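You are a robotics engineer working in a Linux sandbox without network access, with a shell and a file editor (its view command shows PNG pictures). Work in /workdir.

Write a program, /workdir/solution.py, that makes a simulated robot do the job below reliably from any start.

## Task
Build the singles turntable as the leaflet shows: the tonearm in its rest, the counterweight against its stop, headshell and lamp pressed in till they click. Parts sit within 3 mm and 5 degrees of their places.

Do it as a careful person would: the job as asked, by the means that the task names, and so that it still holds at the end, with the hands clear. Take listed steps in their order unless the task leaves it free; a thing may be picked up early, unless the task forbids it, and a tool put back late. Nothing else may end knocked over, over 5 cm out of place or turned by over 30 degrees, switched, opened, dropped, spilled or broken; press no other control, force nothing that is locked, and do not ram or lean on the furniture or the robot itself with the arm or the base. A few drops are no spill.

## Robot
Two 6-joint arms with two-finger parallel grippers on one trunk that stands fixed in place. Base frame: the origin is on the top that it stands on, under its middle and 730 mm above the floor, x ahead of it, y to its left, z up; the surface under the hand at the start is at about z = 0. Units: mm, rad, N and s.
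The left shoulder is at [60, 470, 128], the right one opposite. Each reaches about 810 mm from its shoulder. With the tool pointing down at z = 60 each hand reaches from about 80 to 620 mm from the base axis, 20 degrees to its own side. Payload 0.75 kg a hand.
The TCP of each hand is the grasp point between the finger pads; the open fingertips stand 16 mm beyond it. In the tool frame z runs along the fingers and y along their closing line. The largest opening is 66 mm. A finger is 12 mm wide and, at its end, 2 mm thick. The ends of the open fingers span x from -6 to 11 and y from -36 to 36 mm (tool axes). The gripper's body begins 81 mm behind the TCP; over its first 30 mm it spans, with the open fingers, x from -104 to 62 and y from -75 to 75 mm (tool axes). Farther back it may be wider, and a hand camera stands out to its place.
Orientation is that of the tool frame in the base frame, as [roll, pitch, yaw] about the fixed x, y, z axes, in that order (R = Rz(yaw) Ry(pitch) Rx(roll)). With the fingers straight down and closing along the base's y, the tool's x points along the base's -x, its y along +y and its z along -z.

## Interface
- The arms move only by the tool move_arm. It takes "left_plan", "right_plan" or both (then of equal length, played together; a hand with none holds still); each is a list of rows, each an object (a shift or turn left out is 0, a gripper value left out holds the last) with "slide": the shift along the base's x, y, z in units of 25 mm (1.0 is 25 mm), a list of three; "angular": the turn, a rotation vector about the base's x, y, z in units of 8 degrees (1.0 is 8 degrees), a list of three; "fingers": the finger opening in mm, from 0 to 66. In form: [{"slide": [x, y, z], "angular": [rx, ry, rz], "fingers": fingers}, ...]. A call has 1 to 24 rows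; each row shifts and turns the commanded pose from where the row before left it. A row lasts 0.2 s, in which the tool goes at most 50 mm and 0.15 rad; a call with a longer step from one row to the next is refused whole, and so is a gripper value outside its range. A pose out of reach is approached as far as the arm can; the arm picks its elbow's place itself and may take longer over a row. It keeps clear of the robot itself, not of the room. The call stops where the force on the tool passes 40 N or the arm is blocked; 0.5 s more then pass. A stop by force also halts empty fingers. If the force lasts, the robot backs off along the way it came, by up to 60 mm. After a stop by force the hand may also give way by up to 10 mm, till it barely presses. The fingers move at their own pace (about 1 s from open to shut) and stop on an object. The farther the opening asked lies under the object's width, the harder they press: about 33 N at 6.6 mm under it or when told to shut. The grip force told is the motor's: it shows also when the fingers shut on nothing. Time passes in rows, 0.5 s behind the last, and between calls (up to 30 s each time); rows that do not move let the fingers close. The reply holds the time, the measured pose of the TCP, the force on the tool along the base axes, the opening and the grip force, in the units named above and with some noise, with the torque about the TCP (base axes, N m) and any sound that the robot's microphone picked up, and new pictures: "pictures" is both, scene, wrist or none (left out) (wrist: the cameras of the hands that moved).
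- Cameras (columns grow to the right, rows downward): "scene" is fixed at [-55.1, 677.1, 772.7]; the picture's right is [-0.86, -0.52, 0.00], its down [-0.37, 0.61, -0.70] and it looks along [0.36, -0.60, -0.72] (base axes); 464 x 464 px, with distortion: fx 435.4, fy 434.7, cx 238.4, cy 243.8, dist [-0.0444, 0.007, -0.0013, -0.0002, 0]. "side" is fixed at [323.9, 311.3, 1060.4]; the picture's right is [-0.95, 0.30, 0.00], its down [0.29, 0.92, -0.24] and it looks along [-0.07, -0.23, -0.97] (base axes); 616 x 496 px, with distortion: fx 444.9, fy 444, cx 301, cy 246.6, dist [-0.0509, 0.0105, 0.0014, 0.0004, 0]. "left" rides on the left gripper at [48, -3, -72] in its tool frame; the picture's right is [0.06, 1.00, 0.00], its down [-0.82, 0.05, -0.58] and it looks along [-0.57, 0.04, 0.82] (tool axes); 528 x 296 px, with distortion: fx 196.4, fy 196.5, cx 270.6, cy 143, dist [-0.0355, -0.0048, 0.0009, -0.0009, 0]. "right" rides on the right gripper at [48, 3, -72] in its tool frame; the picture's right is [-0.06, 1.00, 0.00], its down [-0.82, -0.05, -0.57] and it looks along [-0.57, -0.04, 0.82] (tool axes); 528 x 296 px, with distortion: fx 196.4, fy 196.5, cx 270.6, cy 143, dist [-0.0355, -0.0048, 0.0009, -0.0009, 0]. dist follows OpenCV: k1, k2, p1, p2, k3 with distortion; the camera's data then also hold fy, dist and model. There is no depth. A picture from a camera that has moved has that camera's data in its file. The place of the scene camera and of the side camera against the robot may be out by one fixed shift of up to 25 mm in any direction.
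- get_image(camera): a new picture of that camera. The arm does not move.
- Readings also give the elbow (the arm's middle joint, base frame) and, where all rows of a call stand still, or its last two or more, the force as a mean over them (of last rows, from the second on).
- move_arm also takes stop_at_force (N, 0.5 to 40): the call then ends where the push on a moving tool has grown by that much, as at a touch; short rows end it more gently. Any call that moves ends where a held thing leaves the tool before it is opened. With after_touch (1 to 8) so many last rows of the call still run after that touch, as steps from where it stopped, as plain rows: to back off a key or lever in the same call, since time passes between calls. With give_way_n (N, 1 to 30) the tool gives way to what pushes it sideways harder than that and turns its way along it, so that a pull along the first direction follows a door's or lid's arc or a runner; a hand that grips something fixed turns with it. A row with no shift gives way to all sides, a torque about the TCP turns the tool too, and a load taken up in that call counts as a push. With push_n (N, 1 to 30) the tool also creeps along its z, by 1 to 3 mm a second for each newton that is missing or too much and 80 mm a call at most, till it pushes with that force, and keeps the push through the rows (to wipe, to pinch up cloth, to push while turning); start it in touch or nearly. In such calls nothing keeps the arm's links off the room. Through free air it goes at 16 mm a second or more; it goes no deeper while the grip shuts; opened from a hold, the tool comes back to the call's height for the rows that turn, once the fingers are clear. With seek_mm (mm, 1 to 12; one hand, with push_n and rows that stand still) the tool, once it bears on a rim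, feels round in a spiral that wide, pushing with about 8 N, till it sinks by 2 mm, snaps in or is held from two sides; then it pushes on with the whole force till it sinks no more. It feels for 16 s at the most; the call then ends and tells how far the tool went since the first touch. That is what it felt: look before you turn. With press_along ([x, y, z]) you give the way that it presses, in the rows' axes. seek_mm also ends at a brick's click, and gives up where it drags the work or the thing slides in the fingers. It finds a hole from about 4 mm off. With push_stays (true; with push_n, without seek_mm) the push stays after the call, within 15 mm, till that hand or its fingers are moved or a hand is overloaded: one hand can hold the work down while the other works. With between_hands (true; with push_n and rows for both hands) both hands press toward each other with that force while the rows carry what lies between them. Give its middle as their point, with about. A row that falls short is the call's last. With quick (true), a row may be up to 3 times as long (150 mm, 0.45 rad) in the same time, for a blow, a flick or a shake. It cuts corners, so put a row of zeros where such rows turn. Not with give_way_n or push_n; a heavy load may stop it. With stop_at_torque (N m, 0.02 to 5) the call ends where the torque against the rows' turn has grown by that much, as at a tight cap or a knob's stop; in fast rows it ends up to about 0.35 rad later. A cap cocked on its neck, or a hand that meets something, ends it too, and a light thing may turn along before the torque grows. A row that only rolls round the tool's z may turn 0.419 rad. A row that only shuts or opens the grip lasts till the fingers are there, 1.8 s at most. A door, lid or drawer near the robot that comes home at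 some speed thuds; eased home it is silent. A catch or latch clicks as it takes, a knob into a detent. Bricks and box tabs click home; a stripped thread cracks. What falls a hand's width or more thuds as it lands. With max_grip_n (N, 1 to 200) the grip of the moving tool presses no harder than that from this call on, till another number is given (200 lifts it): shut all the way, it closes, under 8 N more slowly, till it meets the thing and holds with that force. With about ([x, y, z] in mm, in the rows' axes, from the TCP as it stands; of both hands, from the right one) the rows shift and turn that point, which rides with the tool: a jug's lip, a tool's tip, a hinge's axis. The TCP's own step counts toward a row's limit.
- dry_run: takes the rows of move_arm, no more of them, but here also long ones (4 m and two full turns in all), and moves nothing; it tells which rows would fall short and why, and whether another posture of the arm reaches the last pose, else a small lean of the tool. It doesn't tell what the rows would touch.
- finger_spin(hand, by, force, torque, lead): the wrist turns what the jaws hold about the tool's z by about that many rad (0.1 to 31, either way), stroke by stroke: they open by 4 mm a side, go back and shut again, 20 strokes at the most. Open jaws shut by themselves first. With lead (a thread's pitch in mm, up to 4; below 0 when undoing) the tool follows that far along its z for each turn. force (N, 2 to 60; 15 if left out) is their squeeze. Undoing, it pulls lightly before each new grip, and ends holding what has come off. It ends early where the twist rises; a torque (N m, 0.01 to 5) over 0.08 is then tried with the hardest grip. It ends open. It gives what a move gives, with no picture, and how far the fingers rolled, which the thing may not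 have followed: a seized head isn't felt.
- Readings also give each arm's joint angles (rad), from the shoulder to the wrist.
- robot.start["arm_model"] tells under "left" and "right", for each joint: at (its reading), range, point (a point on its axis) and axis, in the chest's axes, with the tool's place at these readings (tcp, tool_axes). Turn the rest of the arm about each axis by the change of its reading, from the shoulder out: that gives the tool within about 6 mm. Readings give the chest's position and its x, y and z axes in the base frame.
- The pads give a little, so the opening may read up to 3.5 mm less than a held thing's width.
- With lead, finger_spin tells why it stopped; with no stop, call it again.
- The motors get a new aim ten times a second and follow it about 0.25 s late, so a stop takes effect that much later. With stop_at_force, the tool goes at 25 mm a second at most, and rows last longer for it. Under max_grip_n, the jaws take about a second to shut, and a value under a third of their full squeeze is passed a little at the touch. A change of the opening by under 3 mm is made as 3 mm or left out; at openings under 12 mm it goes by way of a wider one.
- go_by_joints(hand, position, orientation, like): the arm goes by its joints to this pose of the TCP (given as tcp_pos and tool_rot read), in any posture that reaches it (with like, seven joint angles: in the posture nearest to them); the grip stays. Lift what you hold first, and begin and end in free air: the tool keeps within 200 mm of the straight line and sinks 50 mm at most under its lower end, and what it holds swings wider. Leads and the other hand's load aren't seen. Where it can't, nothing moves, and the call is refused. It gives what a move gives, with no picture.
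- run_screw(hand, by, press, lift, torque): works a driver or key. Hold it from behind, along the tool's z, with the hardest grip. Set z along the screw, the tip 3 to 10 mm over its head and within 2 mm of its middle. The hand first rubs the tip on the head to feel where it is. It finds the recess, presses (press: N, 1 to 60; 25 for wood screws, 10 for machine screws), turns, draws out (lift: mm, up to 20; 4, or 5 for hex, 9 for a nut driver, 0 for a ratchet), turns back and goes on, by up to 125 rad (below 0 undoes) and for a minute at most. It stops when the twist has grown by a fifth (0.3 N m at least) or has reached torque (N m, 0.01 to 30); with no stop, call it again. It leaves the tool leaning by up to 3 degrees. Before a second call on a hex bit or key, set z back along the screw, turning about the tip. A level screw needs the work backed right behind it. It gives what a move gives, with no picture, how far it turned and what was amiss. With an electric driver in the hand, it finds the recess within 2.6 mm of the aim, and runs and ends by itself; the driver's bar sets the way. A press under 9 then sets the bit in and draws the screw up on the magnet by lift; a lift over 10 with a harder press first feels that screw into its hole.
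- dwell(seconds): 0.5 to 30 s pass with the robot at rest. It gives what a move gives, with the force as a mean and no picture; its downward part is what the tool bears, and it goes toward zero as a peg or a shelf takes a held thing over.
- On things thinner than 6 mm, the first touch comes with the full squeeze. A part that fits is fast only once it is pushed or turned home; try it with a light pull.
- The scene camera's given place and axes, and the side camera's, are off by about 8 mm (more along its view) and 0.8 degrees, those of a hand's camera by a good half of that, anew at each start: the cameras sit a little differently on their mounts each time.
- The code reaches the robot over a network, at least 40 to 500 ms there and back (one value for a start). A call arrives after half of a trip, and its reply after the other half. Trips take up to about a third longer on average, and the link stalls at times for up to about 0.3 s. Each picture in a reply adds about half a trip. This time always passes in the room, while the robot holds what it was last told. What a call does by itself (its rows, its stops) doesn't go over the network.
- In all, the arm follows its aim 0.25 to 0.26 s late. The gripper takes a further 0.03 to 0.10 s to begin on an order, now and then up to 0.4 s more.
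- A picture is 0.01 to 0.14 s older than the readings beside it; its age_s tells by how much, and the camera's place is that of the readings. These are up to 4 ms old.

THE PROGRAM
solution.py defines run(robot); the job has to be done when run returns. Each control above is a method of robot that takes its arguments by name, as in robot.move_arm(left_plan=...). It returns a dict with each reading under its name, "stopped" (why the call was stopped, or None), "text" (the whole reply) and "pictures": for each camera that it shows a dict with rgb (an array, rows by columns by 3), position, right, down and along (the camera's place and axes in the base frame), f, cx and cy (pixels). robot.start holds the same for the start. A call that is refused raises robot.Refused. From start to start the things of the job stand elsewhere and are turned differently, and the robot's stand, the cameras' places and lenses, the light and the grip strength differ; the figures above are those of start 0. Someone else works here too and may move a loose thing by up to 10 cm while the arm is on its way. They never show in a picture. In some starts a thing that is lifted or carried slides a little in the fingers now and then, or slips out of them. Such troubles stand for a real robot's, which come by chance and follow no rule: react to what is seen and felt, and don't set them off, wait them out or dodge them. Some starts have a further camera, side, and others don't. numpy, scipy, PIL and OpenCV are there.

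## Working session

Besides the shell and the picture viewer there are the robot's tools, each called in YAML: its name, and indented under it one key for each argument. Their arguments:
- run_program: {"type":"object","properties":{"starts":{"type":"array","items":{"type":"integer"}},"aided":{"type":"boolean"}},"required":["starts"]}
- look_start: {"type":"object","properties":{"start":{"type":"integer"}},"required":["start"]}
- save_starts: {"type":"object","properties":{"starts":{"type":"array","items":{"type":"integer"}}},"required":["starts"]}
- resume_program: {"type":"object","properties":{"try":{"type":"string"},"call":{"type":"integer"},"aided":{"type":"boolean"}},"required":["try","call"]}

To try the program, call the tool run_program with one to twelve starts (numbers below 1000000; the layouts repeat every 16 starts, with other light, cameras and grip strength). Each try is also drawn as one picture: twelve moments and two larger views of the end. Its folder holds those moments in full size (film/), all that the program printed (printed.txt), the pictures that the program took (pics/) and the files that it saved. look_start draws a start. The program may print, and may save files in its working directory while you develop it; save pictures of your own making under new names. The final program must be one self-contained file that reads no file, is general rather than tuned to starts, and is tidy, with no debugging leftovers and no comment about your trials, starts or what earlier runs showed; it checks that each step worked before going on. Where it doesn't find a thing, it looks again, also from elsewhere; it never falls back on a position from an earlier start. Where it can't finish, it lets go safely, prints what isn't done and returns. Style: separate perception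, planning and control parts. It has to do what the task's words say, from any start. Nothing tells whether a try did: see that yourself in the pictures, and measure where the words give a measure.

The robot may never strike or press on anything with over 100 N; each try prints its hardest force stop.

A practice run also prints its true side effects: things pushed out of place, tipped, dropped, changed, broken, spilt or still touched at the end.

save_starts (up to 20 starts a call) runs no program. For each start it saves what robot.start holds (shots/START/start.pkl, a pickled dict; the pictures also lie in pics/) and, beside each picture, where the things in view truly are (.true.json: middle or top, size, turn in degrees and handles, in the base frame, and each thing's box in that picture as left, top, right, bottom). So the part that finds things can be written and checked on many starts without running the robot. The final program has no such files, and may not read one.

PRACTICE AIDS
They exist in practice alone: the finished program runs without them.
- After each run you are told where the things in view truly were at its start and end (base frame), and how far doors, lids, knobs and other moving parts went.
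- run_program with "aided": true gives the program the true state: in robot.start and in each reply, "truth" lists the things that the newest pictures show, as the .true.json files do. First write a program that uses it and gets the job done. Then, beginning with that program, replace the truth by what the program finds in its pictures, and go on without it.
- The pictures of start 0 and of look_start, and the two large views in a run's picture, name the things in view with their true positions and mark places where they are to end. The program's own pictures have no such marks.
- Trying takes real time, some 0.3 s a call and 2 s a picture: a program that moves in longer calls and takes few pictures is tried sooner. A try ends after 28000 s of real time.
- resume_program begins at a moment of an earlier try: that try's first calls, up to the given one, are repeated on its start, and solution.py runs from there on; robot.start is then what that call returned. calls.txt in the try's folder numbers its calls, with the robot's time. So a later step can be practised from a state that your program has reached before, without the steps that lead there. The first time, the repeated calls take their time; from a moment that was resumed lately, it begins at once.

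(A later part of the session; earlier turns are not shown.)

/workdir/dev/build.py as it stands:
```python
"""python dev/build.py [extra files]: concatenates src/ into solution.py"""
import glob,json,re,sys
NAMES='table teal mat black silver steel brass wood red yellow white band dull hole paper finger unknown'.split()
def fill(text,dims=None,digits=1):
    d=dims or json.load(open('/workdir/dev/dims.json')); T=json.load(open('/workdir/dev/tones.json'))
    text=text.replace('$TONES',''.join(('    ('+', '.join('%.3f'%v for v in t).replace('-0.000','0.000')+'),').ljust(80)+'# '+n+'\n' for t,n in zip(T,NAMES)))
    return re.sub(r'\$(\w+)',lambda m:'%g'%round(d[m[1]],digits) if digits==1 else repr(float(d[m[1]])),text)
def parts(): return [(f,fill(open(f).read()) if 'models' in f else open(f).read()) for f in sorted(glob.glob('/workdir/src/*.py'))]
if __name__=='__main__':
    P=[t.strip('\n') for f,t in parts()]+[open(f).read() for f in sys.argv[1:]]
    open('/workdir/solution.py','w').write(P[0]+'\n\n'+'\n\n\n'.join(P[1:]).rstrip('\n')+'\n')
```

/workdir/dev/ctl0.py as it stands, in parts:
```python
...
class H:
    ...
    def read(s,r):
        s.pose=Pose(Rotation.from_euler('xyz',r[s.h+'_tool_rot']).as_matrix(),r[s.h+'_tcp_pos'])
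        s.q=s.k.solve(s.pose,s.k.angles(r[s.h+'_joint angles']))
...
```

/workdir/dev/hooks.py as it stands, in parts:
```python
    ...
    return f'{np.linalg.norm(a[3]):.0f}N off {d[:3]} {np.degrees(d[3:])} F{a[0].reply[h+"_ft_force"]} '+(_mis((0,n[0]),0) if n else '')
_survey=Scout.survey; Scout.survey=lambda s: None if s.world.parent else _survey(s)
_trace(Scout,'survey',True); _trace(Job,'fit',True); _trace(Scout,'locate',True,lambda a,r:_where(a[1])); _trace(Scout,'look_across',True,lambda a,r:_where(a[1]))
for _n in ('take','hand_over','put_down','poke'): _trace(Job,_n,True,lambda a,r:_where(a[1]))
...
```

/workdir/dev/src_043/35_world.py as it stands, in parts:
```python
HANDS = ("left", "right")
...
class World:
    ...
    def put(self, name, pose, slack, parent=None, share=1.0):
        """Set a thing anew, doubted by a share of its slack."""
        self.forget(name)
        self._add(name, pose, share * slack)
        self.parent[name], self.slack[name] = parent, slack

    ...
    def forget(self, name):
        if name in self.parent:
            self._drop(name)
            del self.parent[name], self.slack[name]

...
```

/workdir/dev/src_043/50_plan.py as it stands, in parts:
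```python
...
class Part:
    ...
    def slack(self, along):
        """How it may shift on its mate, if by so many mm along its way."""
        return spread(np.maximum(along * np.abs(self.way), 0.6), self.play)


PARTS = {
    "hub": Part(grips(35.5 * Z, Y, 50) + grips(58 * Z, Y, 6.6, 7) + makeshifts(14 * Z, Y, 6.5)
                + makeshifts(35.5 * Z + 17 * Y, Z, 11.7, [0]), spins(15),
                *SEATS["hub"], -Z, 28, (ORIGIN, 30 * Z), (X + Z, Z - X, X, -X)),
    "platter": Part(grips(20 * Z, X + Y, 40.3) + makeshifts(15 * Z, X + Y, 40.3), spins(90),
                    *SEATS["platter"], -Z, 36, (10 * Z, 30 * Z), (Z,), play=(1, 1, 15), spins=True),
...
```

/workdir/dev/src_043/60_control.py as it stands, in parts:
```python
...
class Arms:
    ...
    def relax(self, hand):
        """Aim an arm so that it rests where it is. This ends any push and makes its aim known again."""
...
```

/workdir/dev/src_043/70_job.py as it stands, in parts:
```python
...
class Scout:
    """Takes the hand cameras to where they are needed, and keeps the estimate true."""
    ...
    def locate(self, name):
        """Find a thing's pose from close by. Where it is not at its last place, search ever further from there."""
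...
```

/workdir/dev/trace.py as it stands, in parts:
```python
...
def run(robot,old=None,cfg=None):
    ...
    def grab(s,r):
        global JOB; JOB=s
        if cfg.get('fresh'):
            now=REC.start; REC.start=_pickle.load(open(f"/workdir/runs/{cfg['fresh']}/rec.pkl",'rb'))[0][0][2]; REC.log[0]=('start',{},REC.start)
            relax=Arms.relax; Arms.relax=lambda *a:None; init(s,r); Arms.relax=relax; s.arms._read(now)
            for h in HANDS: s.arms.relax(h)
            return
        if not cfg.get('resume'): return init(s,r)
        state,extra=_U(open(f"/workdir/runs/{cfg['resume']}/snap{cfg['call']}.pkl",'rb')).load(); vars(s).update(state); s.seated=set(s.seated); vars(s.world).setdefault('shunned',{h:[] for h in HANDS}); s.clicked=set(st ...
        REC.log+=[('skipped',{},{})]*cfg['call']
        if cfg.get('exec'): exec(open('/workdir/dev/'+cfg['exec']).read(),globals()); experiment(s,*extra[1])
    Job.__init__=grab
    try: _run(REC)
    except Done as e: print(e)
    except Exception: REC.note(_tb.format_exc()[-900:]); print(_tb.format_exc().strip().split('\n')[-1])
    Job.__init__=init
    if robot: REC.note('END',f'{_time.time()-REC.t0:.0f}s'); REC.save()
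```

```bash
cd /workdir && cat runs/044_start1080/printed.txt; sed -n 150,215p runs/044_start1080/calls.txt | cut -c1-160; python dev/build.py dev/trace.py; wc solution.py
```

```text
Trouble: the adapter is no longer where it was.
Trouble: the tonearm has slipped out of the fingers.
Trouble: the fingers have not got hold of the tonearm.
Trouble: the fingers have not got hold of the tonearm.
Trouble: there is no room to put the tonearm down.
Trouble: the fingers have not got hold of the tonearm.
Trouble: the tonearm does not lie in the fingers as it should.
Trouble: there is no room to put the tonearm down.
Trouble: the fingers have not got hold of the tonearm.
The turntable is built.
150 383.5 s move_arm
151 384.3 s go_by_joints
152 385.3 s move_arm
153 389.5 s move_arm
154 391.2 s move_arm
155 391.3 s get_image
156 394.8 s move_arm
157 394.9 s get_image
158 401.7 s move_arm
159 401.8 s get_image
160 405.4 s move_arm
161 405.5 s get_image
162 413.0 s move_arm
163 413.1 s get_image
164 417.4 s move_arm
165 417.5 s get_image
166 440.5 s move_arm
167 442.5 s move_arm
168 442.6 s get_image
169 446.9 s move_arm
170 447.0 s get_image
171 451.4 s move_arm
172 452.6 s move_arm
173 454.9 s move_arm
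174 454.9 s get_image
175 468.8 s move_arm
176 473.6 s move_arm
177 473.7 s get_image
178 483.1 s move_arm
179 486.7 s move_arm
180 487.9 s move_arm
181 488.0 s get_image
182 497.1 s move_arm
183 497.2 s get_image
184 502.9 s move_arm
185 505.6 s move_arm
186 507.0 s move_arm
187 508.4 s move_arm
188 511.0 s move_arm
189 516.5 s move_arm
190 517.7 s move_arm
191 523.6 s move_arm
192 527.8 s move_arm
193 527.9 s get_image
194 531.2 s move_arm
195 531.3 s get_image
196 546.3 s move_arm
197 547.6 s move_arm
198 553.4 s move_arm
199 557.2 s move_arm
200 557.3 s get_image
201 567.3 s move_arm
202 568.5 s move_arm
203 568.6 s get_image
204 574.2 s move_arm
205 574.5 s get_image
206 580.8 s move_arm
207 583.5 s move_arm
208 585.7 s move_arm
209 587.6 s move_arm
210 589.0 s move_arm
211 591.6 s move_arm
212 599.0 s move_arm
213 602.8 s move_arm
214 608.1 s move_arm
215 608.2 s get_image
  2882  16869 144120 solution.py
```

```bash
cd /workdir && cat src/50_plan.py
```

```text
# ======================================================================================
# Planning
# ======================================================================================

class Unable(Exception):
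    """A step cannot be done as things stand."""


STANDOFF = 55
LEEWAY = 1.5        # by how much nearer than at first planned a hand may come to things, if need be
BOTH_WAYS = (0, 180)
MAKESHIFT = 8       # the cost of a grip in which a part cannot be seated


def spins(step):
    return [Pose(turn(Z, angle)) for angle in range(0, 360, step)]


def pointing(compass, tilt):
    """The tool's axes when it points down, leaning by tilt toward a compass direction that its camera faces."""
    return turn(Z, compass) @ turn(Y, 180 - tilt)


def backed(tool, distance):
    return tool @ Pose(t=-distance * Z)


@dataclass(eq=False)
class Grip:
    """A way to hold a part: its pose in the tool's frame, the spot between the pads and its width there."""
    held: Pose
    spot: np.ndarray
    width: float
    cost: float = 0.0

    @property
    def least(self):
        """The least opening that the fingers can read while they hold the part."""
        return max(self.width - 6, 2)

    @property
    def pads(self):
        return self.spot + np.outer((-0.5, 0.5), self.width * Y)

    def holding(self, held):
        return Grip(held, self.spot, self.width, self.cost)


def grips(middle, across, width, cost=0.0, rolls=(0,), leans=range(0, 360, 10)):
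    """The grips from all sides that close along a line through a part, from deep ones to those at the very tips."""
    found = []
    for lean, roll, depth in itertools.product(leans, rolls, (4, 8, 11, 13)):
        R, spot = swing(Y, across) @ turn(Y, lean) @ turn(Z, roll), np.r_[PAD[:2], depth]
        found.append(Grip(Pose(R, middle - R @ spot).inv, spot, width, cost + (depth - 4) ** 2 / 40))
    return found


def makeshifts(middle, across, width, leans=range(0, 360, 20), cost=0):
    """Grips that serve only to get a part up from an awkward place."""
    return grips(middle, across, width, MAKESHIFT + cost, BOTH_WAYS, leans)


def in_view(options):
    """The grips of a slim part, dearer the more the hand's own camera would see it end on."""
    for grip in options:
        grip.cost += (max(40 - degrees_between(grip.held.inv(EYE), Z), 0) / 10) ** 2
    return options


@dataclass
class Misfit:
    """How a part lies against its seat: mm across the way that it goes on, mm short along it, and degrees of tilt."""
    aside: float
    short: float
    tilt: float

    @property
    def none(self):
        return self.aside < 2.8 and abs(self.short) < 3 and self.tilt < 4.8


@dataclass
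class Part:
    """What the job needs to know of a part. Its seat, and the way that it goes on, are in its mate's frame."""
    grips: list
    alike: list         # the turns that leave it as it was
    mate: str
    seat: Pose
    way: np.ndarray
    depth: float        # how far before its seat it first meets its mate
    guides: tuple       # the points of it that have to be in line with its mate
    rests: tuple        # the directions in it that may point up when it lies ready to be taken and seated
    forces: tuple = (7,)        # the pushes that the fingers give it in turn, once it has entered
    button: np.ndarray = None   # where shut fingertips can press it home
    play: tuple = (1, 1, 1)     # by how many degrees it may turn on its seat
    clicks: bool = False
    glides: bool = False        # whether it runs level along its mate up to a stop
    spins: bool = False

    def seats(self, mate):
        return [mate @ self.seat @ turn_ for turn_ in (spins(15) if self.spins else self.alike)]

    def nearest_seat(self, mate, pose):
        return min(self.seats(mate), key=lambda seat: np.linalg.norm(seat.R - pose.R))

    def misfit(self, mate, pose):
        seat, way = self.nearest_seat(mate, pose), mate.R @ self.way
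        off = seat(self.guides) - pose(self.guides)
        return Misfit(np.linalg.norm(off - np.outer(off @ way, way), axis=1).max(), (off @ way).min(),
                      degrees_between(seat.R[:, 2], pose.R[:, 2]))

    def has_entered(self, misfit):
        return misfit.aside < 7 and misfit.short < self.depth - 4 and misfit.tilt < 12

    def slack(self, along):
        """How it may shift on its mate, if by so many mm along its way."""
        return spread(np.maximum(along * np.abs(self.way), 0.6), self.play)


PARTS = {
    "hub": Part(grips(35.5 * Z, Y, 50) + grips(58 * Z, Y, 6.6, 7) + makeshifts(14 * Z, Y, 6.5)
                + makeshifts(35.5 * Z + 17 * Y, Z, 11.7, [0]), spins(15),
                *SEATS["hub"], -Z, 28, (ORIGIN, 30 * Z), (X + Z, Z - X, X, -X)),
    "platter": Part(grips(20 * Z, X + Y, 40.3) + makeshifts(15 * Z, X + Y, 40.3), spins(90),
                    *SEATS["platter"], -Z, 36, (10 * Z, 30 * Z), (Z,), play=(1, 1, 15), spins=True),
    "adapter": Part(grips(5.5 * Z, Y, 37) + grips(7.5 * Z, Y, 37, 1.5) + makeshifts(7 * Z + 11 * Y, Z, 14, [0]), spins(15),
                    *SEATS["adapter"], -Z, 20.8, (ORIGIN, 15 * Z), (Z,)),
    "tonearm": Part(grips(22 * Z, Y, 25.8, 0, BOTH_WAYS) + grips(11 * Z, X, 25.8, 3, BOTH_WAYS)
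                    + grips(TUBE - 26 * X, Y, 8.4, 5, BOTH_WAYS) + makeshifts(TUBE - 26 * X, Z, 8.4)
                    + makeshifts(19 * Z + 4 * Y, Z, 37.7, [0]) + makeshifts(19 * Z - 4 * Y, Z, 37.7, [180]), [Pose()],
                    *SEATS["tonearm"], -Z, 20.9, (ORIGIN, TUBE + REST - PIVOT), (Z,), play=(1, 2.5, 1)),
    "weight": Part(grips(ORIGIN, Y, 31.5) + makeshifts(10 * Y, Z, 20.6, [0]), spins(15),
                   *SEATS["weight"], -X, 29.1, (-10 * Z, 10 * Z), (Z, -Z, X, -X), glides=True),
    "headshell": Part(grips(np.array([-28, 0, 3]), Y, 18, 0, BOTH_WAYS) + makeshifts(np.array([-36, 0, -9]), Y, 16.3)
                      + makeshifts(np.array([-28, 0, -5]), Z, 18.9) + makeshifts(np.array([-21.3, 0, 1]), X, 54), [Pose()],
                      *SEATS["headshell"], X, 10, (5 * X, -15 * X), (Z,),
                      (8, 12, 15, 18, 21, 25, 30), clicks=True),
    "lamp": Part(in_view([grip for at in (17, 21, 26, 31, 37) for grip in grips(at * Z, Y, 14, abs(at - 26) / 10)])
                 + makeshifts(23.5 * Z, Z, 47, [0]) + makeshifts(3.5 * Z, Y, 4.6, cost=3), spins(15),
                 *SEATS["lamp"], -Z, 10.9, (ORIGIN, 20 * Z), (X, -X),
                 (6, 9, 12), button=47 * Z, clicks=True)}


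def as_it_rests(name, pose):
    """A loose part's pose, trued up where it stands or lies about level; a round one gets a level y axis."""
    shape, axis = SHAPES[name], pose.R[:, 2]
    rests = [Z, -Z] + ([unit(axis * [1, 1, 0])] if shape.is_round and abs(axis[2]) < 0.5 else [])
    R = next((swing(axis, rest) for rest in rests if degrees_between(axis, rest) < 6), np.eye(3)) @ pose.R
    if shape.is_round:
        R = swing(Z, R[:, 2]) @ turn(Z, bearing(R[:, 2]) if abs(R[2, 2]) < 0.999 else 0)
    return Pose(R, pose(shape.centre) - R @ shape.centre)


@dataclass
class Stance:
    """A hand at a part, to take it or to leave it."""
    hand: str
    grip: Grip
    tool: Pose
    opening: float
    cost: float


PARKING_SPOTS = sorted((np.array([x, y, 0]) for x in range(130, 480, 45) for y in range(-495, 496, 45)),
                       key=lambda spot: np.hypot(0.5 * (spot[0] - 250), spot[1]))


def home(world, hand):
    """The angles at which an arm waits, out of the other's way."""
    linkage = world.linkages[hand]
    return linkage.solve(Pose(pointing(0, 0), linkage.base.t + [230, 0, 110]))


class Planner:
    """Finds clear poses and ways for one hand among the things, with the other arm at home or as given."""

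    def __init__(self, world, hand, other=None, leeway=0.0):
        self.world, self.hand, self.linkage, self.leeway = world, hand, world.linkages[hand], leeway
        other = other or Posture(home(world, OTHER[hand]), WIDEST)
        tool = world.tool(OTHER[hand], other.angles)
        self.things = world.standing()
        self.things.update({name: (SHAPES[name], tool @ world.mean[name]) for name in world.children(OTHER[hand])})
        self.load = [(SHAPES[name], world.mean[name]) for name in world.children(hand)]
        self.robot = [(MAST, Pose()), (GRIPPER, tool), *finger_parts(tool, other.gap),
                      *arm_parts(world.linkages[OTHER[hand]], other.angles)]

    def clearance(self, angles, opening, load=(), without=(), enough=15.0):
        """How near the arm and its load, a list of (shape, pose in the tool), come to anything."""
        tool = self.world.tool(self.hand, angles)
        foot, upper, fore = arm_parts(self.linkage, angles)
        near = [thing for name, thing in self.things.items() if name not in without] + self.robot + [foot]
        moving = [(part, 0) for part in finger_parts(tool, opening)] + [((GRIPPER, tool), 5), (fore, 10)]
        moving += [((shape, tool @ held), 0) for shape, held in load]
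        least = min([height_over_table(*part) - margin for part, margin in moving]
                    + [enough, gap_between((GRIPPER, tool), upper, enough)])
        for (part, margin), thing in itertools.product(moving, near):
            if least > -3:
                least = min(least, gap_between(part, thing, least + margin) - margin)
        return least

    def strikes(self, tool):
        """Whether the gripper's body would meet the table or a thing."""
        body = GRIPPER, tool
        return height_over_table(*body) < 0 or any(gap_between(body, thing, 1) < 0 for thing in self.things.values())

    def reach(self, tool):
        """The angles for a pose of the tool and how awkward they are, or None."""
        angles = self.world.angles_for(self.hand, tool)
        room = self.linkage.room(angles)
        if room < 0.04:
            return None
        stretch = max(1.1 - angles[2] + self.linkage.crank, 0)
        strain = np.array([max(0.35 - room, 0) / 0.15, stretch / 0.4, angles[3] / 1.2, angles[5] / 4])
        trouble = sum(max(1 - tool.apart(pose, 100) / 90, 0) for pose in self.world.shunned[self.hand])
        return angles, strain @ strain + 6 * trouble

    # ---- stances

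    def stance(self, name, grip, poses, away, under=np.inf):
        """The best stance at a part in any of some like poses; away is how the part moves there or from there."""
        options = []
        for tool in (pose @ grip.held.inv for pose in poses):
            reached = lean_cost(tool) < under and self.reach(tool)
            if reached:
                options.append((lean_cost(tool) + reached[1], tool))
        best = None
        for (cost, tool), (spare, extra) in itertools.product(sorted(options, key=lambda pair: pair[0]), ((18, 0), (9, 1.5))):
            opening = min(grip.width + spare, WIDEST)
            if cost + extra < under:
                cost += extra + self._crowding(name, grip, tool, opening, away)
                if cost < under:
                    best, under = Stance(self.hand, grip, tool, opening, cost), cost
        return best

    def _crowding(self, name, grip, tool, opening, away):
        """The cost of how near the hand comes to other things at a stance, and on its ways there and back."""
        if min(gap_between(part, (SHAPES[name], tool @ grip.held), 4)
               for part in finger_parts(tool, opening) + [(GRIPPER, tool)]) < 2 - self.leeway:
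            return np.inf
        checks = [(tool, opening, 0.6), (tool, grip.width, 0.6), (backed(tool, 5), opening, 2),
                  (backed(tool, 20), opening, 3), (backed(tool, STANDOFF), opening, 4),
                  (tool.moved(away / 3), grip.width, 1.5), (tool.moved(away), grip.width, 3)]
        cost = 0
        for pose, gap, least in checks:
            reached = self.reach(pose)
            clear = self.clearance(reached[0], gap, without=[name], enough=least + 4) if reached else -9
            if clear < least - self.leeway:
                return np.inf
            cost = max(cost, 4 * (1 - (clear - least) / 4) ** 2)
        return cost

    def taking(self, name, grip, under=np.inf):
        pose = as_it_rests(name, self.world.pose(name))
        return self.stance(name, grip, [pose @ turn_ for turn_ in PARTS[name].alike], 45 * Z, under)

    def leaving(self, name, grip, under=np.inf):
        part, mate = PARTS[name], self.world.pose(PARTS[name].mate)
        return self.stance(name, grip, part.seats(mate), -(part.depth + 15) * mate.R @ part.way, under)

    def parking(self, name, grip, ups, under=np.inf, room=30, takers=HANDS):
        """A stance that lays a held part, with one of some directions up, on a free spot within a taker's reach."""
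        shape = SHAPES[name]
        spots = [spot for spot in PARKING_SPOTS if np.linalg.norm(spot - self.linkage.base.t) < 680
                 and any(np.linalg.norm(spot - self.world.linkages[hand].base.t) < 635 for hand in takers)]
        for level in (Pose(swing(up, Z)) for up in ups):
            fingers = finger_parts(level @ grip.held.inv, min(grip.width + 18, WIDEST))
            lift = max(-height_over_table(shape, level), *(2 - height_over_table(*finger) for finger in fingers))
            poses = [spin @ level.moved(lift * Z - level(shape.centre) * [1, 1, 0]) for spin in spins(30)]
            free = (self._free(name, [pose.moved(spot) for pose in poses], room) for spot in spots)
            for placed in itertools.islice(filter(None, free), 12 * (least_lean_cost(grip, poses) < under)):
                stance = self.stance(name, grip, placed, 45 * Z, under)
                if stance:
                    return stance
        return None

    def _free(self, name, poses, room):
        """Those of a part's poses that keep so far away from all else."""
        others = [thing for other, thing in self.things.items() if other != name] + [(MAST, Pose())]
        return [pose for pose in poses if all(gap_between((SHAPES[name], pose), other, room) >= room for other in others)]

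    def poking(self, name):
        """The best stance with the shut fingertips on a part's button, or None."""
        pose, best = self.world.pose(name), None
        for compass, tilt in itertools.product(range(0, 360, 30), (0, 12)):
            R = pointing(compass, tilt)
            tool = Pose(R, pose(PARTS[name].button) - R @ FINGERTIP)
            reached = [self.reach(backed(tool, back)) for back in (0, STANDOFF)]
            if all(reached) and all(self.clearance(each[0], 0, without=[name]) > 5 for each in reached):
                cost = reached[0][1] + tilt / 6
                if not best or cost < best.cost:
                    best = Stance(self.hand, None, tool, 0, cost)
        return best

    # ---- ways

    def route(self, start, goal, opening):
        """The postures to pass from start to goal through free air: as low as is safe, else by some detour."""
        ends = [(angles, self.clearance(angles, opening, self.load)) for angles in (start, goal)]

        def spare(stops, least):
            """The clearance on a way beyond what is wanted, which is less near the ends; exact only down to least."""
            found = np.inf
            for a, b in itertools.pairwise(stops):
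                for angles in np.linspace(a, b, 2 + int(self._distance(a, b) / 20)):
                    wanted = min(15, *(clear - 1.5 + 0.2 * self._distance(angles, end) for end, clear in ends))
                    found = min(found, self.clearance(angles, opening, self.load) - wanted)
                    if found < least:
                        return found
            return found

        far = bool(np.linalg.norm(self.linkage.pose(start).t - self.linkage.pose(goal).t) > 100)
        best, best_spare = None, -7
        for height in (0, 110, 140, 180, 230, 290, 350)[far:]:
            stops = [start, self._raised(start, height), self._raised(goal, height), goal]
            found = spare(stops, best_spare)
            if found >= 0:
                return stops[1:]
            if found > best_spare:
                best, best_spare = stops, found
        if best_spare < -3:
            best = self._detour(start, goal, lambda a, b: spare([a, b], -2) > -2) or best
        if not best:
            raise Unable("no clear way for the arm")
        return best[1:]

    def _detour(self, start, goal, is_clear):
        """A way found by growing random clear steps from both ends till they meet, with its corners cut; or None."""
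        trees, anchors = ([[start]], [[goal]]), np.array([start, goal, home(self.world, self.hand)])
        for attempt in range(900):
            own, other = trees[attempt % 2], trees[1 - attempt % 2]
            target = RANDOM.dirichlet((0.4, 0.4, 0.3)) @ anchors + RANDOM.normal([0, -0.1, 0, 0, 0, 0], [0.25] * 5 + [0.6])
            path = min(own, key=lambda path: self._distance(path[-1], target))
            step = path[-1] + (target - path[-1]) * min(RANDOM.uniform(30, 120) / self._distance(path[-1], target), 1)
            if self.linkage.room(step) > 0.04 and is_clear(step, path[-1]):
                own.append(path + [step])
                rest = min(other, key=lambda path: self._distance(path[-1], step))
                if is_clear(rest[-1], step):
                    return cut_corners((own[-1] + rest[::-1])[::1 if own is trees[0] else -1], is_clear)
        return None

    def _distance(self, a, b):
        return float(np.linalg.norm((a - b) * [450, 450, 400, 200, 200, 110]))

    def _raised(self, angles, height):
        """The posture that has the tool at least this high, drawn toward the shoulder where the arm falls short."""
        tool = self.linkage.pose(angles)
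        rise = max(height - tool.t[2], 0)
        for share in (0, 0.3, 0.6, 1):
            inward = unit((self.linkage.base.t - tool.t) * [1, 1, 0]) * share * rise
            raised = self.linkage.solve(tool.moved(rise * Z + inward), angles)
            if self.linkage.room(raised) > 0:
                return raised
        return angles

    def viewpoints(self, target, start, distance=70, earlier=(), without=(), along=Z):
        """Yield (cost, hand, angles) for views of a point, the best first: about along a line, and unlike earlier ones."""
        queue = []
        for compass, tilt, further in itertools.product(range(0, 360, 30), range(-45, 61, 15), (0, 40, 130)):
            tool = backed(Pose(pointing(compass, tilt), target), distance + further)
            reached = self.reach(tool)
            if reached:
                eye = tool(EYE)
                repeated = sum(max(1 - degrees_between(eye - target, other - target) / 45, 0) for other in earlier)
                cost = reached[1] + self._distance(start, reached[0]) / 200 + 8 * repeated + further / 15
                cost += 8 * (1 - abs(unit(eye - target) @ along)) + (tilt / 45) ** 2
                heapq.heappush(queue, (cost, tuple(reached[0]), tuple(eye)))
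        things = [thing for name, thing in self.things.items() if name not in without] + self.robot
        things = [(shape.solids, pose) for shape, pose in things]
        spots = target + 10 * np.array([ORIGIN, X, -X, Y, -Y])
        while queue:
            cost, angles, eye = heapq.heappop(queue)
            if not eye:
                yield cost, self.hand, np.array(angles)
            elif self.clearance(np.array(angles), WIDEST) >= 15:
                free = cast(things, np.array(eye), unit(spots - eye)).distance > np.linalg.norm(spots - eye, axis=1) - 12
                heapq.heappush(queue, (cost + 10 * (1 - free.mean()), angles, ()))


def cut_corners(stops, is_clear):
    """A way without the stops that it can do without."""
    if len(stops) < 3:
        return stops
    onward = next((index for index in range(len(stops) - 1, 1, -1) if is_clear(stops[0], stops[index])), 1)
    return stops[:1] + cut_corners(stops[onward:], is_clear)


def lean_cost(tool):
    """A tool works best pointing down."""
    lean = np.degrees(np.arccos(np.clip(-tool.R[2, 2], -1, 1)))
    return (lean / 22) ** 2 + (max(lean - 50, 0) / 8) ** 2 if lean < 80 else np.inf


def least_lean_cost(grip, poses):
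    return min(lean_cost(pose @ grip.held.inv) for pose in poses)


def nearest_tool(poses, held, like):
    """The tool's pose for that one of a part's like poses which needs the least turn from an earlier choice."""
    return min((pose @ held.inv for pose in poses), key=lambda tool: np.linalg.norm(tool.R - like.R))


@dataclass
class Handover:
    """The stances of two hands that meet in mid-air, and the cost of that and of seating the part after it."""
    giving: Stance
    taking: Stance
    cost: float


HANDING, PARKING, STRANDED = 12, 18, 50     # the costs of a handover, of a new grip from the table, and of neither


def seating_grips(world, name):
    """The grips that suit a part's seat, each after the least that it can cost there, the cheapest first."""
    seats = PARTS[name].seats(world.pose(PARTS[name].mate))
    bounds = [(grip.cost + least_lean_cost(grip, seats), grip) for grip in PARTS[name].grips]
    return sorted((pair for pair in bounds if pair[0] < MAKESHIFT), key=lambda pair: pair[0])


class Relay:
    """Plans how a part gets from a giver's grip into one that seats it: by way of the other hand, or of the table."""

    def __init__(self, world, name, giver, leeway=0.0):
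        self.world, self.name, self.least, self.onward = world, name, 4 - leeway, {}
        self.giver, self.taker = (Planner(world, hand, leeway=leeway) for hand in (giver, OTHER[giver]))
        part, options = PARTS[name], seating_grips(world, name)
        self.seaters = [planner.hand for planner in (self.giver, self.taker)
                        if any(planner.leaving(name, grip, 12) for _, grip in options[:24])]
        self.detour = np.inf
        if self.seaters == [giver]:
            self.back = Relay(world, name, OTHER[giver])
            self.detour = PARKING + 4 if any(self.back.parking(grip, 12) for _, grip in options[:2]) else np.inf
            options += [(HANDING + grip.cost - MAKESHIFT, grip) for grip in part.grips if grip.cost >= MAKESHIFT]
        self.options = [(bound, grip, grip.holding(grip.held @ turn_)) for bound, grip in options
                        for turn_ in part.alike[::2 if len(part.alike) > 4 else 1]]
        self.axes = np.array([turned.held.R[2] for _, _, turned in self.options]).reshape(-1, 3)
        self.probes = np.array([turned.held.inv(self._edges(turned.width)) for _, _, turned in self.options])

    def parking(self, grip, under):
        """The giver's stance to lay the part ready for a hand that can seat it, if that costs under so much."""
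        return self.giver.parking(self.name, grip, PARTS[self.name].rests, under, takers=self.seaters)

    @staticmethod
    def _edges(width):
        """Points along the edges of the open and the shut fingers."""
        return np.vstack([pose(shape.solids[0].corners[:4] * (1 - share) + shape.solids[0].corners[4:] * share)
                          for opening in (width, width + 12) for shape, pose in finger_parts(Pose(), opening)
                          for share in (0, 0.15, 0.35)])

    def handover(self, grip, under):
        """The best handover from a grip, if it costs under so much."""
        facing = np.flatnonzero(self.axes @ grip.held.R[2] < 0.25)
        if not len(facing):
            return None
        probes = grip.held(self.probes[facing])
        gaps = np.min([shape.distance(pose.inv(probes.reshape(-1, 3))).reshape(len(facing), -1).min(1)
                       for shape, pose in finger_parts(Pose(), grip.width)], 0)
        best, tries = None, 0
        bounds = np.array([self.options[index][0] for index in facing]) + HANDING + self._tightness(gaps)
        for bound, index in sorted(zip(bounds, facing)):
            if bound >= under or tries > (8 if best else 16):
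                break
            least, second, turned = self.options[index]
            cost = HANDING + self._tightness(self._gap(grip, turned))
            if cost + least < under:
                cost += self._onward(second, least)
                meeting = cost < under and self._meeting(grip, turned, under - cost)
                tries += cost < under or second.cost >= MAKESHIFT
                if meeting:
                    best = Handover(*meeting, cost + meeting[0].cost)
                    under = best.cost - 0.5
        return best

    def _tightness(self, gap):
        return np.where(gap < self.least, np.inf, (9 - np.minimum(gap, 9)) ** 2 / 8)

    def _onward(self, grip, least):
        """The cost of getting the part from one of the taker's grips to its seat."""
        if grip not in self.onward and grip.cost < MAKESHIFT:
            stance = self.taker.leaving(self.name, grip, 20)
            self.onward[grip] = grip.cost + stance.cost if stance else least + self.detour
        elif grip not in self.onward:
            handover = self.back.handover(grip, HANDING + 8)
            self.onward[grip] = least - HANDING + handover.cost if handover else np.inf
        return self.onward[grip]

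    def _gap(self, first, second):
        """How near the two hands come to each other, as the one closes in and the other lets go."""
        def hand(grip, spare, back):
            tool = backed(grip.held.inv, back)
            return [(part, 0) for part in finger_parts(tool, min(grip.width + spare, WIDEST))] + [((GRIPPER, tool), 5)]

        if min(gap_between(part, (SHAPES[self.name], Pose()), 4) for part, _ in hand(second, 12, 0)) < 2:
            return 0.0
        least = 9.0
        for one, other in (((0, 0), (12, 0)), ((0, 0), (0, 0)), ((12, 0), (0, 0)), ((0, 0), (12, 15)), ((12, 15), (0, 0))):
            for (a, margin), (b, more) in itertools.product(hand(first, *one), hand(second, *other)):
                if least > self.least:
                    least = min(least, gap_between(a, b, least + margin + more) - margin - more)
        return least

    def _meeting(self, first, second, under):
        """The stances of the giver and the taker at the handiest place to meet, or None."""
        giver, taker = self.giver, self.taker
        across = unit(first.held.R[2] - second.held.R[2])
        onward = unit(taker.linkage.base.t - giver.linkage.base.t)
        options = []
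        for roll, yaw, x, z in itertools.product(range(0, 360, 30), (-25, 0, 25), (250, 340), (200, 280)):
            pose = Pose(turn(Z, yaw) @ turn(onward, roll) @ swing(across, onward), (x, 0, z))
            tools = [pose @ grip.held.inv for grip in (first, second)]
            reached = [max(tool.R[2, 2] for tool in tools) < 0.2 and each.reach(tool)
                       for each, tool in zip((giver, taker), tools)]
            if all(reached):
                options.append((0.3 * (reached[0][1] + reached[1][1]) + (z - 200) / 200, tools, reached[0][0]))
        for cost, tools, angles in sorted(options, key=lambda option: option[0])[:8]:
            near = Planner(self.world, taker.hand, Posture(angles, first.width))
            ways = [taker.reach(backed(tools[1], back)) for back in (STANDOFF, 22, 0)]
            if (cost < under and all(ways) and giver.reach(backed(tools[0], STANDOFF))
                    and giver.clearance(angles, first.width, [(SHAPES[self.name], first.held)], [self.name]) >= 15
                    and all(near.clearance(way[0], second.width, (), [self.name], 3) >= 2 for way in ways)):
                return [Stance(each.hand, grip, tool, min(grip.width + 12, WIDEST), cost)
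                        for each, grip, tool in zip((giver, taker), (first, second), tools)]
        return None


def choose_grip(world, name, leeway=0.0):
    """The best stance to take a part: to seat it with that hand, else with the other, else to lay it ready; or None."""
    part = PARTS[name]
    loose = [as_it_rests(name, world.pose(name)) @ turn_ for turn_ in part.alike]
    seats = part.seats(world.pose(part.mate))
    planners = [Planner(world, hand, leeway=leeway) for hand in HANDS]
    bounds = [(grip.cost + least_lean_cost(grip, loose), least_lean_cost(grip, seats), grip) for grip in part.grips]
    best, under = None, 30.0
    for (first, last, grip), planner in itertools.product(sorted(bounds, key=lambda each: each[0] + each[1]), planners):
        take = (grip.cost < MAKESHIFT and first + last < under
                and planner.taking(name, grip, under - grip.cost - last))
        leave = take and planner.leaving(name, grip, under - grip.cost - take.cost)
        if leave:
            best, under = take, grip.cost + take.cost + leave.cost - 0.3
    if under < HANDING + 3:
        return best
    relays, found, under = {hand: Relay(world, name, hand, leeway) for hand in HANDS}, 0, under if best else np.inf
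    for (first, _, grip), planner in itertools.product(sorted(bounds, key=lambda each: each[0]), planners):
        allowed = min(under - HANDING, 25)
        take = found < 4 and first < allowed and planner.taking(name, grip, allowed - grip.cost)
        if take:
            cost = grip.cost + take.cost
            onward = min(under - cost, STRANDED)
            parked = relays[planner.hand].parking(grip, min(onward - PARKING, 12))
            onward = PARKING + parked.cost if parked else onward
            handover = relays[planner.hand].handover(grip, onward)
            if parked or handover or not best:
                best, under = take, cost + (handover.cost if handover else onward) - 1
                found += under < HANDING + PARKING
    return best
```

resume_program:
  try: "044_start1080"
  call: 161
  aided: true

```text
start 1080: the program ran to its end; ended at 2034 s after 506 calls; force stops 0; side effects: none; picture: runs/046_start1080/film.png
truly, at the start (base frame, mm): spoked platter middle [348.0, 411.0, 12.0], turned -10.0 degrees; spindle hub middle [168.0, -198.0, 39.0], turned -63.0 degrees; tonearm middle [410.0, -333.0, 45.0], turned -92.0 degrees; centre adapter middle [170.0, -12.0, 8.0], turned 4.0 degrees; counterweight middle [465.0, -266.0, 32.0], turned -92.0 degrees; headshell middle [324.0, -260.0, 35.0], turned -92.0 degrees; stylus lamp middle [361.0, -207.0, 24.0], turned -69.0 degrees; turntable plinth middle [325.0, 50.0, 54.0], turned -90.0 degrees; parts board middle [395.0, -257.0, 31.0], turned -92.0 degrees; turntable leaflet middle [655.0, -49.0, 133.0], turned -86.0 degrees
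truly, at the end (base frame, mm): spoked platter middle [330.0, 90.0, 66.0], turned -46.0 degrees; spindle hub middle [330.0, 90.0, 61.0], turned 82.0 degrees; tonearm middle [451.0, -227.0, 30.0], turned -70.0 degrees; centre adapter middle [330.0, 90.0, 86.0], turned 17.0 degrees; counterweight middle [465.0, -266.0, 32.0], turned -92.0 degrees; headshell middle [324.0, -260.0, 35.0], turned -92.0 degrees; stylus lamp middle [362.0, -206.0, 24.0], turned 49.0 degrees; parts board middle [395.0, -258.0, 31.0], turned -92.0 degrees
Trouble: the hub is nowhere to be seen.
Trouble: the hub is nowhere to be seen.
Trouble: the hub is nowhere to be seen.
Not done: hub, platter, adapter, tonearm, weight, headshell, lamp.
```

```bash
cd /workdir && python - <<'E'
s=open('dev/trace.py').read()
old="""            for h in HANDS: s.arms.relax(h)
            return
"""
new="""            for h in HANDS: s.arms.relax(h)
            if cfg.get('done'):
                survey=s.scout.survey
                def seeded():
                    survey(); s.scout.locate('plinth')
                    for n in cfg['done']:
                        if n in s.world.parent: s.world.forget(n)
                        s.world.put(n,PARTS[n].seat,PARTS[n].slack(0),PARTS[n].mate,0.7); s.seated.add(n)
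                s.scout.survey=seeded
            return
"""
assert old in s
open('dev/trace.py','w').write(s.replace(old,new))
E
echo '{"fresh":"045_start1080","done":["hub","platter","adapter"]}' > dev/cfg.json; python dev/build.py dev/trace.py; grep -n "def put" -A16 src/35_world.py; grep -n "def forget" -A12 src/35_world.py
```

```text
93:    def put(self, name, pose, slack, parent=None, share=1.0):
94-        """Set a thing anew, doubted by a share of its slack."""
95-        self.forget(name)
96-        self._add(name, pose, share * slack)
97-        self.parent[name], self.slack[name] = parent, slack
98-
99-    def hold(self, name, hand, held):
100-        self.put(name, held, slipping(held), hand, 0.4)
101-
102-    def forget(self, name):
103-        if name in self.parent:
104-            self._drop(name)
105-            del self.parent[name], self.slack[name]
106-
107-    def add_view(self, view):
108-        """Take in a view; its error is the more like that of the hand's last view the nearer the two are."""
109-        last, share = self._last_view(view.hand, view.postures[view.hand].angles)
102:    def forget(self, name):
103-        if name in self.parent:
104-            self._drop(name)
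105-            del self.parent[name], self.slack[name]
106-
107-    def add_view(self, view):
108-        """Take in a view; its error is the more like that of the hand's last view the nearer the two are."""
109-        last, share = self._last_view(view.hand, view.postures[view.hand].angles)
110-        self._add(view, np.zeros(6), np.sqrt(1 - share ** 2) * self.WANDER)
111-        if last:
112-            old, new = self._rows(last), self._rows(view)
113-            self.mean[view] = share * self.mean[last]
114-            self.covariance[new] += share * self.covariance[old]
```

```bash
cd /workdir && cat src/60_control.py
```

```text
# ======================================================================================
# Control
# ======================================================================================

class Arms:
    """Both arms. Their joints are soft and stick, so each joint is aimed ahead of where it is to go."""

    # How far each joint trails its aim: at least, and per mm of the hand's lever about it.
    SAG = np.array([[0, 6.8, 0, 0, 0, 0], [0, -0.061, -0.025, -0.05, -0.05, 0]]) / 1000
    FRICTION = np.array([[3, 6.4, 8.5, 3, 4.6, 2.6], [0, 0.026, 0, 0, 0, 0]]) / 1000
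    STIFFNESS = np.array([200, 300, 290, 80, 80, 30]) * 1000     # N mm per rad

    def __init__(self, robot):
        self.robot, start = robot, robot.start
        chest = Pose(np.transpose(start["chest axes"]), start["chest position"])
        self.linkages = {hand: Linkage(start["arm_model"][hand], chest) for hand in HANDS}
        self.clicks, self.aims, self.ways = 0, {}, {}
        self.learnt = {hand: np.zeros((3, 6)) for hand in HANDS}
        self._read(start)
        self.mounts = {hand: self.told[hand].inv @ Picture(start["pictures"][hand]).told for hand in HANDS}
        for hand in HANDS:
            self.relax(hand)

    def _read(self, reply):
        self.reply, self.postures, self.told = reply, {}, {}
        self.clicks += any(sound in str(reply.get("heard")) for sound in ("snap", "click"))
        for hand, linkage in self.linkages.items():
            self.told[hand] = Pose(Rotation.from_euler("xyz", reply[f"{hand}_tool_rot"]).as_matrix(),
                                   reply[f"{hand}_tcp_pos"])
            rough = linkage.angles(reply[f"{hand}_joint angles"])
            fine = linkage.solve(self.told[hand], rough)
            angles = fine if fine is not None and np.abs(fine - rough).max() < 0.05 else rough
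            self.postures[hand] = Posture(angles, reply[f"{hand}_finger_gap"])

    def angles(self, hand):
        return self.postures[hand].angles

    def gap(self, hand):
        return self.postures[hand].gap

    def bears(self, hand):
        """Whether a hand is held up by more than the friction in its joints."""
        return self.reply[f"{hand}_ft_force"][2] > 10

    def view(self, hand):
        return View(hand, Picture(self.robot.get_image(camera=hand)["pictures"][hand]), self.postures)

    def _lead(self, hand, angles, ways):
        """How far ahead each joint is aimed when it moves the given way: 1, -1, or 0 for rest."""
        points, axes, tool = self.linkages[hand].chain(angles)
        lever = np.cross(tool(-110 * Z) - points, axes)[:, 2]
        friction = self.FRICTION[0] + self.FRICTION[1] * np.abs(lever)
        return self.SAG[0] + self.SAG[1] * lever + ways * friction + self.learnt[hand][ways, range(6)]

    def relax(self, hand):
        """Aim an arm so that it rests where it is. This ends any push and makes its aim known again."""
        self.ways[hand] = np.zeros(6, int)
        self.aims[hand] = self.angles(hand) + self._lead(hand, self.angles(hand), self.ways[hand])
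        pose = self.linkages[hand].pose(self.aims[hand])
        try:
            self._read(self.robot.go_by_joints(hand=hand, position=pose.t.tolist(),
                                               orientation=Rotation.from_matrix(pose.R).as_euler("xyz").tolist(),
                                               like=list(self.reply[f"{hand}_joint angles"])))
        except self.robot.Refused:
            self.aims[hand] = self.angles(hand)

    def _play(self, hand, rows, **options):
        """Play rows, and tell why they stopped early, if they did."""
        for first in range(0, len(rows), 24):
            try:
                self._read(self.robot.move_arm(**{f"{hand}_plan": rows[first:first + 24]}, **options))
                stopped = self.reply["stopped"] or "out of reach" in self.reply["text"] and "it fell short"
            except self.robot.Refused as refusal:
                stopped = str(refusal)
            if stopped:
                self.relax(hand)
                return stopped
        return None

    def _rows(self, hand, start, end, stride, eased=False):
        """Rows that take the aim from one posture to another, joint by joint in step."""
        for count in itertools.count(1):
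            shares = np.r_[:count, count - np.array([0.5, 0.2, 0] if eased else [0])] / count
            poses = [self.linkages[hand].pose(start + share * (end - start)) for share in shares]
            steps = np.array([a.step_to(b) for a, b in zip(poses, poses[1:])])
            if np.linalg.norm(steps.reshape(-1, 2, 3) / [[stride], [stride / 260]], axis=2).max() < 1:
                return [{"slide": (step[:3] / 25).tolist(), "angular": (np.degrees(step[3:]) / 8).tolist()}
                        for step in steps]

    def follow(self, hand, stops, stride, learn=False):
        """Pass through some postures by so many mm a row, and tell why the arm stopped early, if it did.

        Before a joint turns round, its aim crosses the friction band. With learn, the final miss corrects later aims.
        """
        last, ways, aim, rows = self.angles(hand), self.ways[hand], self.aims[hand], []
        for index, stop in enumerate(stops):
            onward = np.where(np.abs(stop - last) > 0.0015, np.sign(stop - last), ways).astype(int)
            if (onward != ways).any():
                ready = aim + 0.85 * (self._lead(hand, last, onward) - self._lead(hand, last, ways))
                rows += self._rows(hand, aim, ready, 20)
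                aim = ready
            end = stop + self._lead(hand, stop, onward)
            rows += self._rows(hand, aim, end, stride, index == len(stops) - 1)
            last, ways, aim = stop, onward, end
        self.aims[hand], self.ways[hand] = aim, ways
        stopped = self._play(hand, rows)
        if learn and not stopped and not self.bears(hand):
            self.learnt[hand][ways, range(6)] += 0.6 * np.clip(last - self.angles(hand), -0.008, 0.008)
        elif stride > 25:
            self.learnt[hand] *= 0.5
        return stopped

    def fingers(self, hand, opening):
        self._play(hand, [{"fingers": float(opening)}, {}])

    def press(self, hand, way, force, reach):
        """Creep along a way, for about so many mm at most, till the tool pushes with the force."""
        if not self._play(hand, [{}] * min(7 + int(reach / 3), 24), push_n=force, press_along=way.tolist()):
            self.relax(hand)

    def push(self, hand, angles, force, point):
        """Aim at a posture and, beyond it, by as much as each joint gives when a point of the tool exerts a force."""
        points, axes, tool = self.linkages[hand].chain(angles)
        self.ways[hand] = np.zeros(6, int)
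        aim = angles + self._lead(hand, angles, self.ways[hand]) + np.cross(axes, tool(point) - points) @ force / self.STIFFNESS
        rows, self.aims[hand] = self._rows(hand, self.aims[hand], aim, 2.5), aim
        return self._play(hand, rows + [{}] * 3)


class Motion:
    """Moves the hands among the things, in the coordinates of the estimate."""

    BRISK, STEADY, SLOW = 30, 12, 4     # mm a row

    def __init__(self, arms, world):
        self.arms, self.world = arms, world
        self.grips, self.lost = {}, {}

    def tool(self, hand):
        return self.world.tool(hand, self.arms.angles(hand))

    def pose(self, name):
        """Where a thing is now, held or not."""
        parent = self.world.parent[name]
        return self.tool(parent) @ self.world.mean[name] if parent in HANDS else self.world.pose(name)

    def planner(self, hand):
        return Planner(self.world, hand, self.arms.postures[OTHER[hand]])

    def lose(self, name):
        """Strike a thing and its riders from the estimate, and note where to look for them first."""
        for each in reversed(self.world.family(name)):
            self.lost[each] = self.pose(each)(SHAPES[each].centre)
            self.world.forget(each)

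    def check_load(self, hand):
        """Give up on a held part if the fingers have shut behind it."""
        for name in self.world.children(hand):
            if self.arms.gap(hand) < self.grips[hand].least:
                self.lose(name)
                raise Unable(f"the {name} has slipped out of the fingers")

    def _follow(self, hand, stops, stride, learn=False):
        stopped = self.arms.follow(hand, stops, stride, learn)
        if stopped and self.world.children(hand):
            self.arms.fingers(hand, 0)
        self.check_load(hand)
        if not stopped and np.abs(self.arms.angles(hand) - stops[-1]).max() > 0.08:
            stopped = "it lagged far behind"
            self.arms.relax(hand)
        if stopped:
            self.world.shunned[hand].append(self.world.tool(hand, stops[-1]))
            raise Unable(f"the {hand} arm has not got to where it was sent ({stopped})")

    def travel(self, hand, goal):
        """Take an arm through free air to a posture; an idle other arm first goes home."""
        if not self.world.children(OTHER[hand]):
            self.go_home(OTHER[hand])
        self._travel(hand, goal)

    def go_home(self, hand):
        if np.abs(self.arms.angles(hand) - home(self.world, hand)).max() > 0.1:
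            self._travel(hand, home(self.world, hand))

    def _travel(self, hand, goal):
        if goal is None:
            raise Unable("a pose is out of reach")
        self._follow(hand, self.planner(hand).route(self.arms.angles(hand), goal, self.arms.gap(hand)), self.BRISK)

    def _line(self, hand, start, end):
        """The postures along a straight line, without the first."""
        count = 1 + int(np.linalg.norm(end.t - start.t) / 18)
        stops = [self.world.angles_for(hand, start.toward(end, (step + 1) / count), self.arms.angles(hand))
                 for step in range(count)]
        if any(stop is None for stop in stops):
            raise Unable("a pose is out of reach")
        return stops

    def slide(self, hand, tool, stride=STEADY):
        """Move a hand in a straight line."""
        self._follow(hand, self._line(hand, self.tool(hand), tool), stride)

    def back_off(self, hand):
        self.slide(hand, backed(self.tool(hand), STANDOFF))

    def move(self, hand, tool):
        """Move a hand straight to a pose that is near, and else by a planned way."""
        step = self.tool(hand).step_to(tool)
        if np.linalg.norm(step[:3]) < STANDOFF and np.linalg.norm(step[3:]) < 0.15:
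            self.slide(hand, tool)
        else:
            self.travel(hand, self.world.angles_for(hand, tool))

    def home_in(self, hand, goal, way, points, tolerance):
        """Bring a hand slowly along a way to a pose, again and again till some points of it miss by little.

        If it bears on something a few mm early, it is to go no farther than that.
        """
        tool, counted = goal, np.eye(3) - 0.5 * np.outer(way, way)
        for attempt in range(8):
            before = tool.moved(-7 * way)
            self._follow(hand, self._line(hand, self.tool(hand), before) + self._line(hand, before, tool), self.SLOW, True)
            if self.arms.bears(hand):
                self.arms.relax(hand)
                short = max((goal.t - self.tool(hand).t) @ way, 0)
                if short > 6:
                    break
                tool = goal.moved(-(short + 0.5) * way)
            miss = np.linalg.norm((self.tool(hand)(points) - tool(points)) @ counted, axis=1).max()
            if miss < tolerance * (1 + attempt / 4):
                return
        raise Unable(f"the {hand} hand does not come to rest where it should")

    def advance(self, hand, tool, way):
        """Slide a hand along a way to a pose in short steps, and stop pushing on where it falls behind."""
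        while True:
            left = max((tool.t - self.tool(hand).t) @ way - 8, 0)
            self.slide(hand, tool.moved(-left * way), self.SLOW)
            if not left or (tool.t - self.tool(hand).t) @ way > left + 3:
                return

    def shove(self, hand, line, way, point, forces):
        """Push along a way with growing forces till something clicks or gives way.

        The tool is kept on the line through a pose; the force acts at a point of the tool.
        """
        clicks, start = self.arms.clicks, self.tool(hand)(point) @ way
        for force in forces:
            depth = self.tool(hand)(point) @ way
            angles = self.world.angles_for(hand, line.moved(way * (depth - line(point) @ way)), self.arms.angles(hand))
            if (angles is None or depth > start + 8 or self.arms.push(hand, angles, force * way, point)
                    or self.arms.clicks > clicks):
                break
        self.arms.relax(hand)
```

resume_program:
  try: "044_start1080"
  call: 161
  aided: true

```text
start 1080: the program ran to its end; ended at 504 s after 30 calls; force stops 0; side effects: none; picture: runs/047_start1080/film.png
truly, at the start (base frame, mm): spoked platter middle [348.0, 411.0, 12.0], turned -10.0 degrees; spindle hub middle [168.0, -198.0, 39.0], turned -63.0 degrees; tonearm middle [410.0, -333.0, 45.0], turned -92.0 degrees; centre adapter middle [170.0, -12.0, 8.0], turned 4.0 degrees; counterweight middle [465.0, -266.0, 32.0], turned -92.0 degrees; headshell middle [324.0, -260.0, 35.0], turned -92.0 degrees; stylus lamp middle [361.0, -207.0, 24.0], turned -69.0 degrees; turntable plinth middle [325.0, 50.0, 54.0], turned -90.0 degrees; parts board middle [395.0, -257.0, 31.0], turned -92.0 degrees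; turntable leaflet middle [655.0, -49.0, 133.0], turned -86.0 degrees
truly, at the end (base frame, mm): spoked platter middle [329.0, 90.0, 66.0], turned -45.0 degrees; spindle hub middle [330.0, 90.0, 61.0], turned 83.0 degrees; tonearm middle [451.0, -227.0, 30.0], turned -70.0 degrees; centre adapter middle [329.0, 90.0, 86.0], turned 18.0 degrees; counterweight middle [465.0, -266.0, 32.0], turned -92.0 degrees; headshell middle [324.0, -260.0, 35.0], turned -92.0 degrees; stylus lamp middle [362.0, -206.0, 24.0], turned 49.0 degrees; parts board middle [395.0, -258.0, 31.0], turned -92.0 degrees
Trouble: Can't get local object 'run.<locals>.grab.<locals>.seeded'.
Trouble: Can't get local object 'run.<locals>.grab.<locals>.seeded'.
Trouble: Can't get local object 'run.<locals>.grab.<locals>.seeded'.
Trouble: Can't get local object 'run.<locals>.grab.<locals>.seeded'.
Trouble: Can't get local object 'run.<locals>.grab.<locals>.seeded'.
Trouble: Can't get local object 'run.<locals>.grab.<locals>.seeded'.
Trouble: Can't get local object 'run.<locals>.grab.<locals>.seeded'.
Trouble: Can't get local object 'run.<locals>.grab.<locals>.seeded'.
Trouble: Can't get local object 'run.<locals>.grab.<locals>.seeded'.
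Trouble: Can't get local object 'run.<locals>.grab.<locals>.seeded'.
Trouble: Can't get local object 'run.<locals>.grab.<locals>.seeded'.
Trouble: Can't get local object 'run.<locals>.grab.<locals>.seeded'.
Not done: tonearm, weight, headshell, lamp.
```

```bash
cd /workdir && python - <<'E'
s=open('dev/trace.py').read()
s=s.replace("survey=s.scout.survey\n","survey=Scout.survey\n").replace("def seeded():\n                    survey(); ","def seeded(scout):\n                    Scout.survey=survey; survey(scout); ").replace("s.scout.survey=seeded","Scout.survey=seeded")
open('dev/trace.py','w').write(s)
E
python dev/build.py dev/trace.py; grep -n "seeded" -B2 -A3 dev/trace.py
```

```text
100-            if cfg.get('done'):
101-                survey=Scout.survey
102:                def seeded(scout):
103-                    Scout.survey=survey; survey(scout); s.scout.locate('plinth')
104-                    for n in cfg['done']:
105-                        if n in s.world.parent: s.world.forget(n)
106-                        s.world.put(n,PARTS[n].seat,PARTS[n].slack(0),PARTS[n].mate,0.7); s.seated.add(n)
107:                Scout.survey=seeded
108-            return
109-        if not cfg.get('resume'): return init(s,r)
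110-        state,extra=_U(open(f"/workdir/runs/{cfg['resume']}/snap{cfg['call']}.pkl",'rb')).load(); vars(s).update(state); s.seated=set(s.seated); vars(s.world).setdefault('shunned',{h:[] for h in HANDS}); s.clicked=set(state.get('clicked',state.get('pressed')))
```

resume_program:
  try: "044_start1080"
  call: 161
  aided: true

```text
start 1080: the program ran to its end; ended at 899 s after 208 calls; force stops 0; side effects: none; picture: runs/048_start1080/film.png
truly, at the start (base frame, mm): spoked platter middle [348.0, 411.0, 12.0], turned -10.0 degrees; spindle hub middle [168.0, -198.0, 39.0], turned -63.0 degrees; tonearm middle [410.0, -333.0, 45.0], turned -92.0 degrees; centre adapter middle [170.0, -12.0, 8.0], turned 4.0 degrees; counterweight middle [465.0, -266.0, 32.0], turned -92.0 degrees; headshell middle [324.0, -260.0, 35.0], turned -92.0 degrees; stylus lamp middle [361.0, -207.0, 24.0], turned -69.0 degrees; turntable plinth middle [325.0, 50.0, 54.0], turned -90.0 degrees; parts board middle [395.0, -257.0, 31.0], turned -92.0 degrees; turntable leaflet middle [655.0, -49.0, 133.0], turned -86.0 degrees
truly, at the end (base frame, mm): spoked platter middle [329.0, 90.0, 66.0], turned -45.0 degrees; spindle hub middle [330.0, 90.0, 61.0], turned 83.0 degrees; tonearm middle [357.0, -55.0, 91.0], turned -90.0 degrees; centre adapter middle [329.0, 90.0, 86.0], turned 18.0 degrees; counterweight middle [427.0, -55.0, 101.0], turned -90.0 degrees; headshell middle [253.0, -54.0, 97.0], turned -90.0 degrees; stylus lamp middle [228.0, 15.0, 71.0], turned -138.0 degrees; parts board middle [395.0, -258.0, 31.0], turned -92.0 degrees
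The turntable is built.
```

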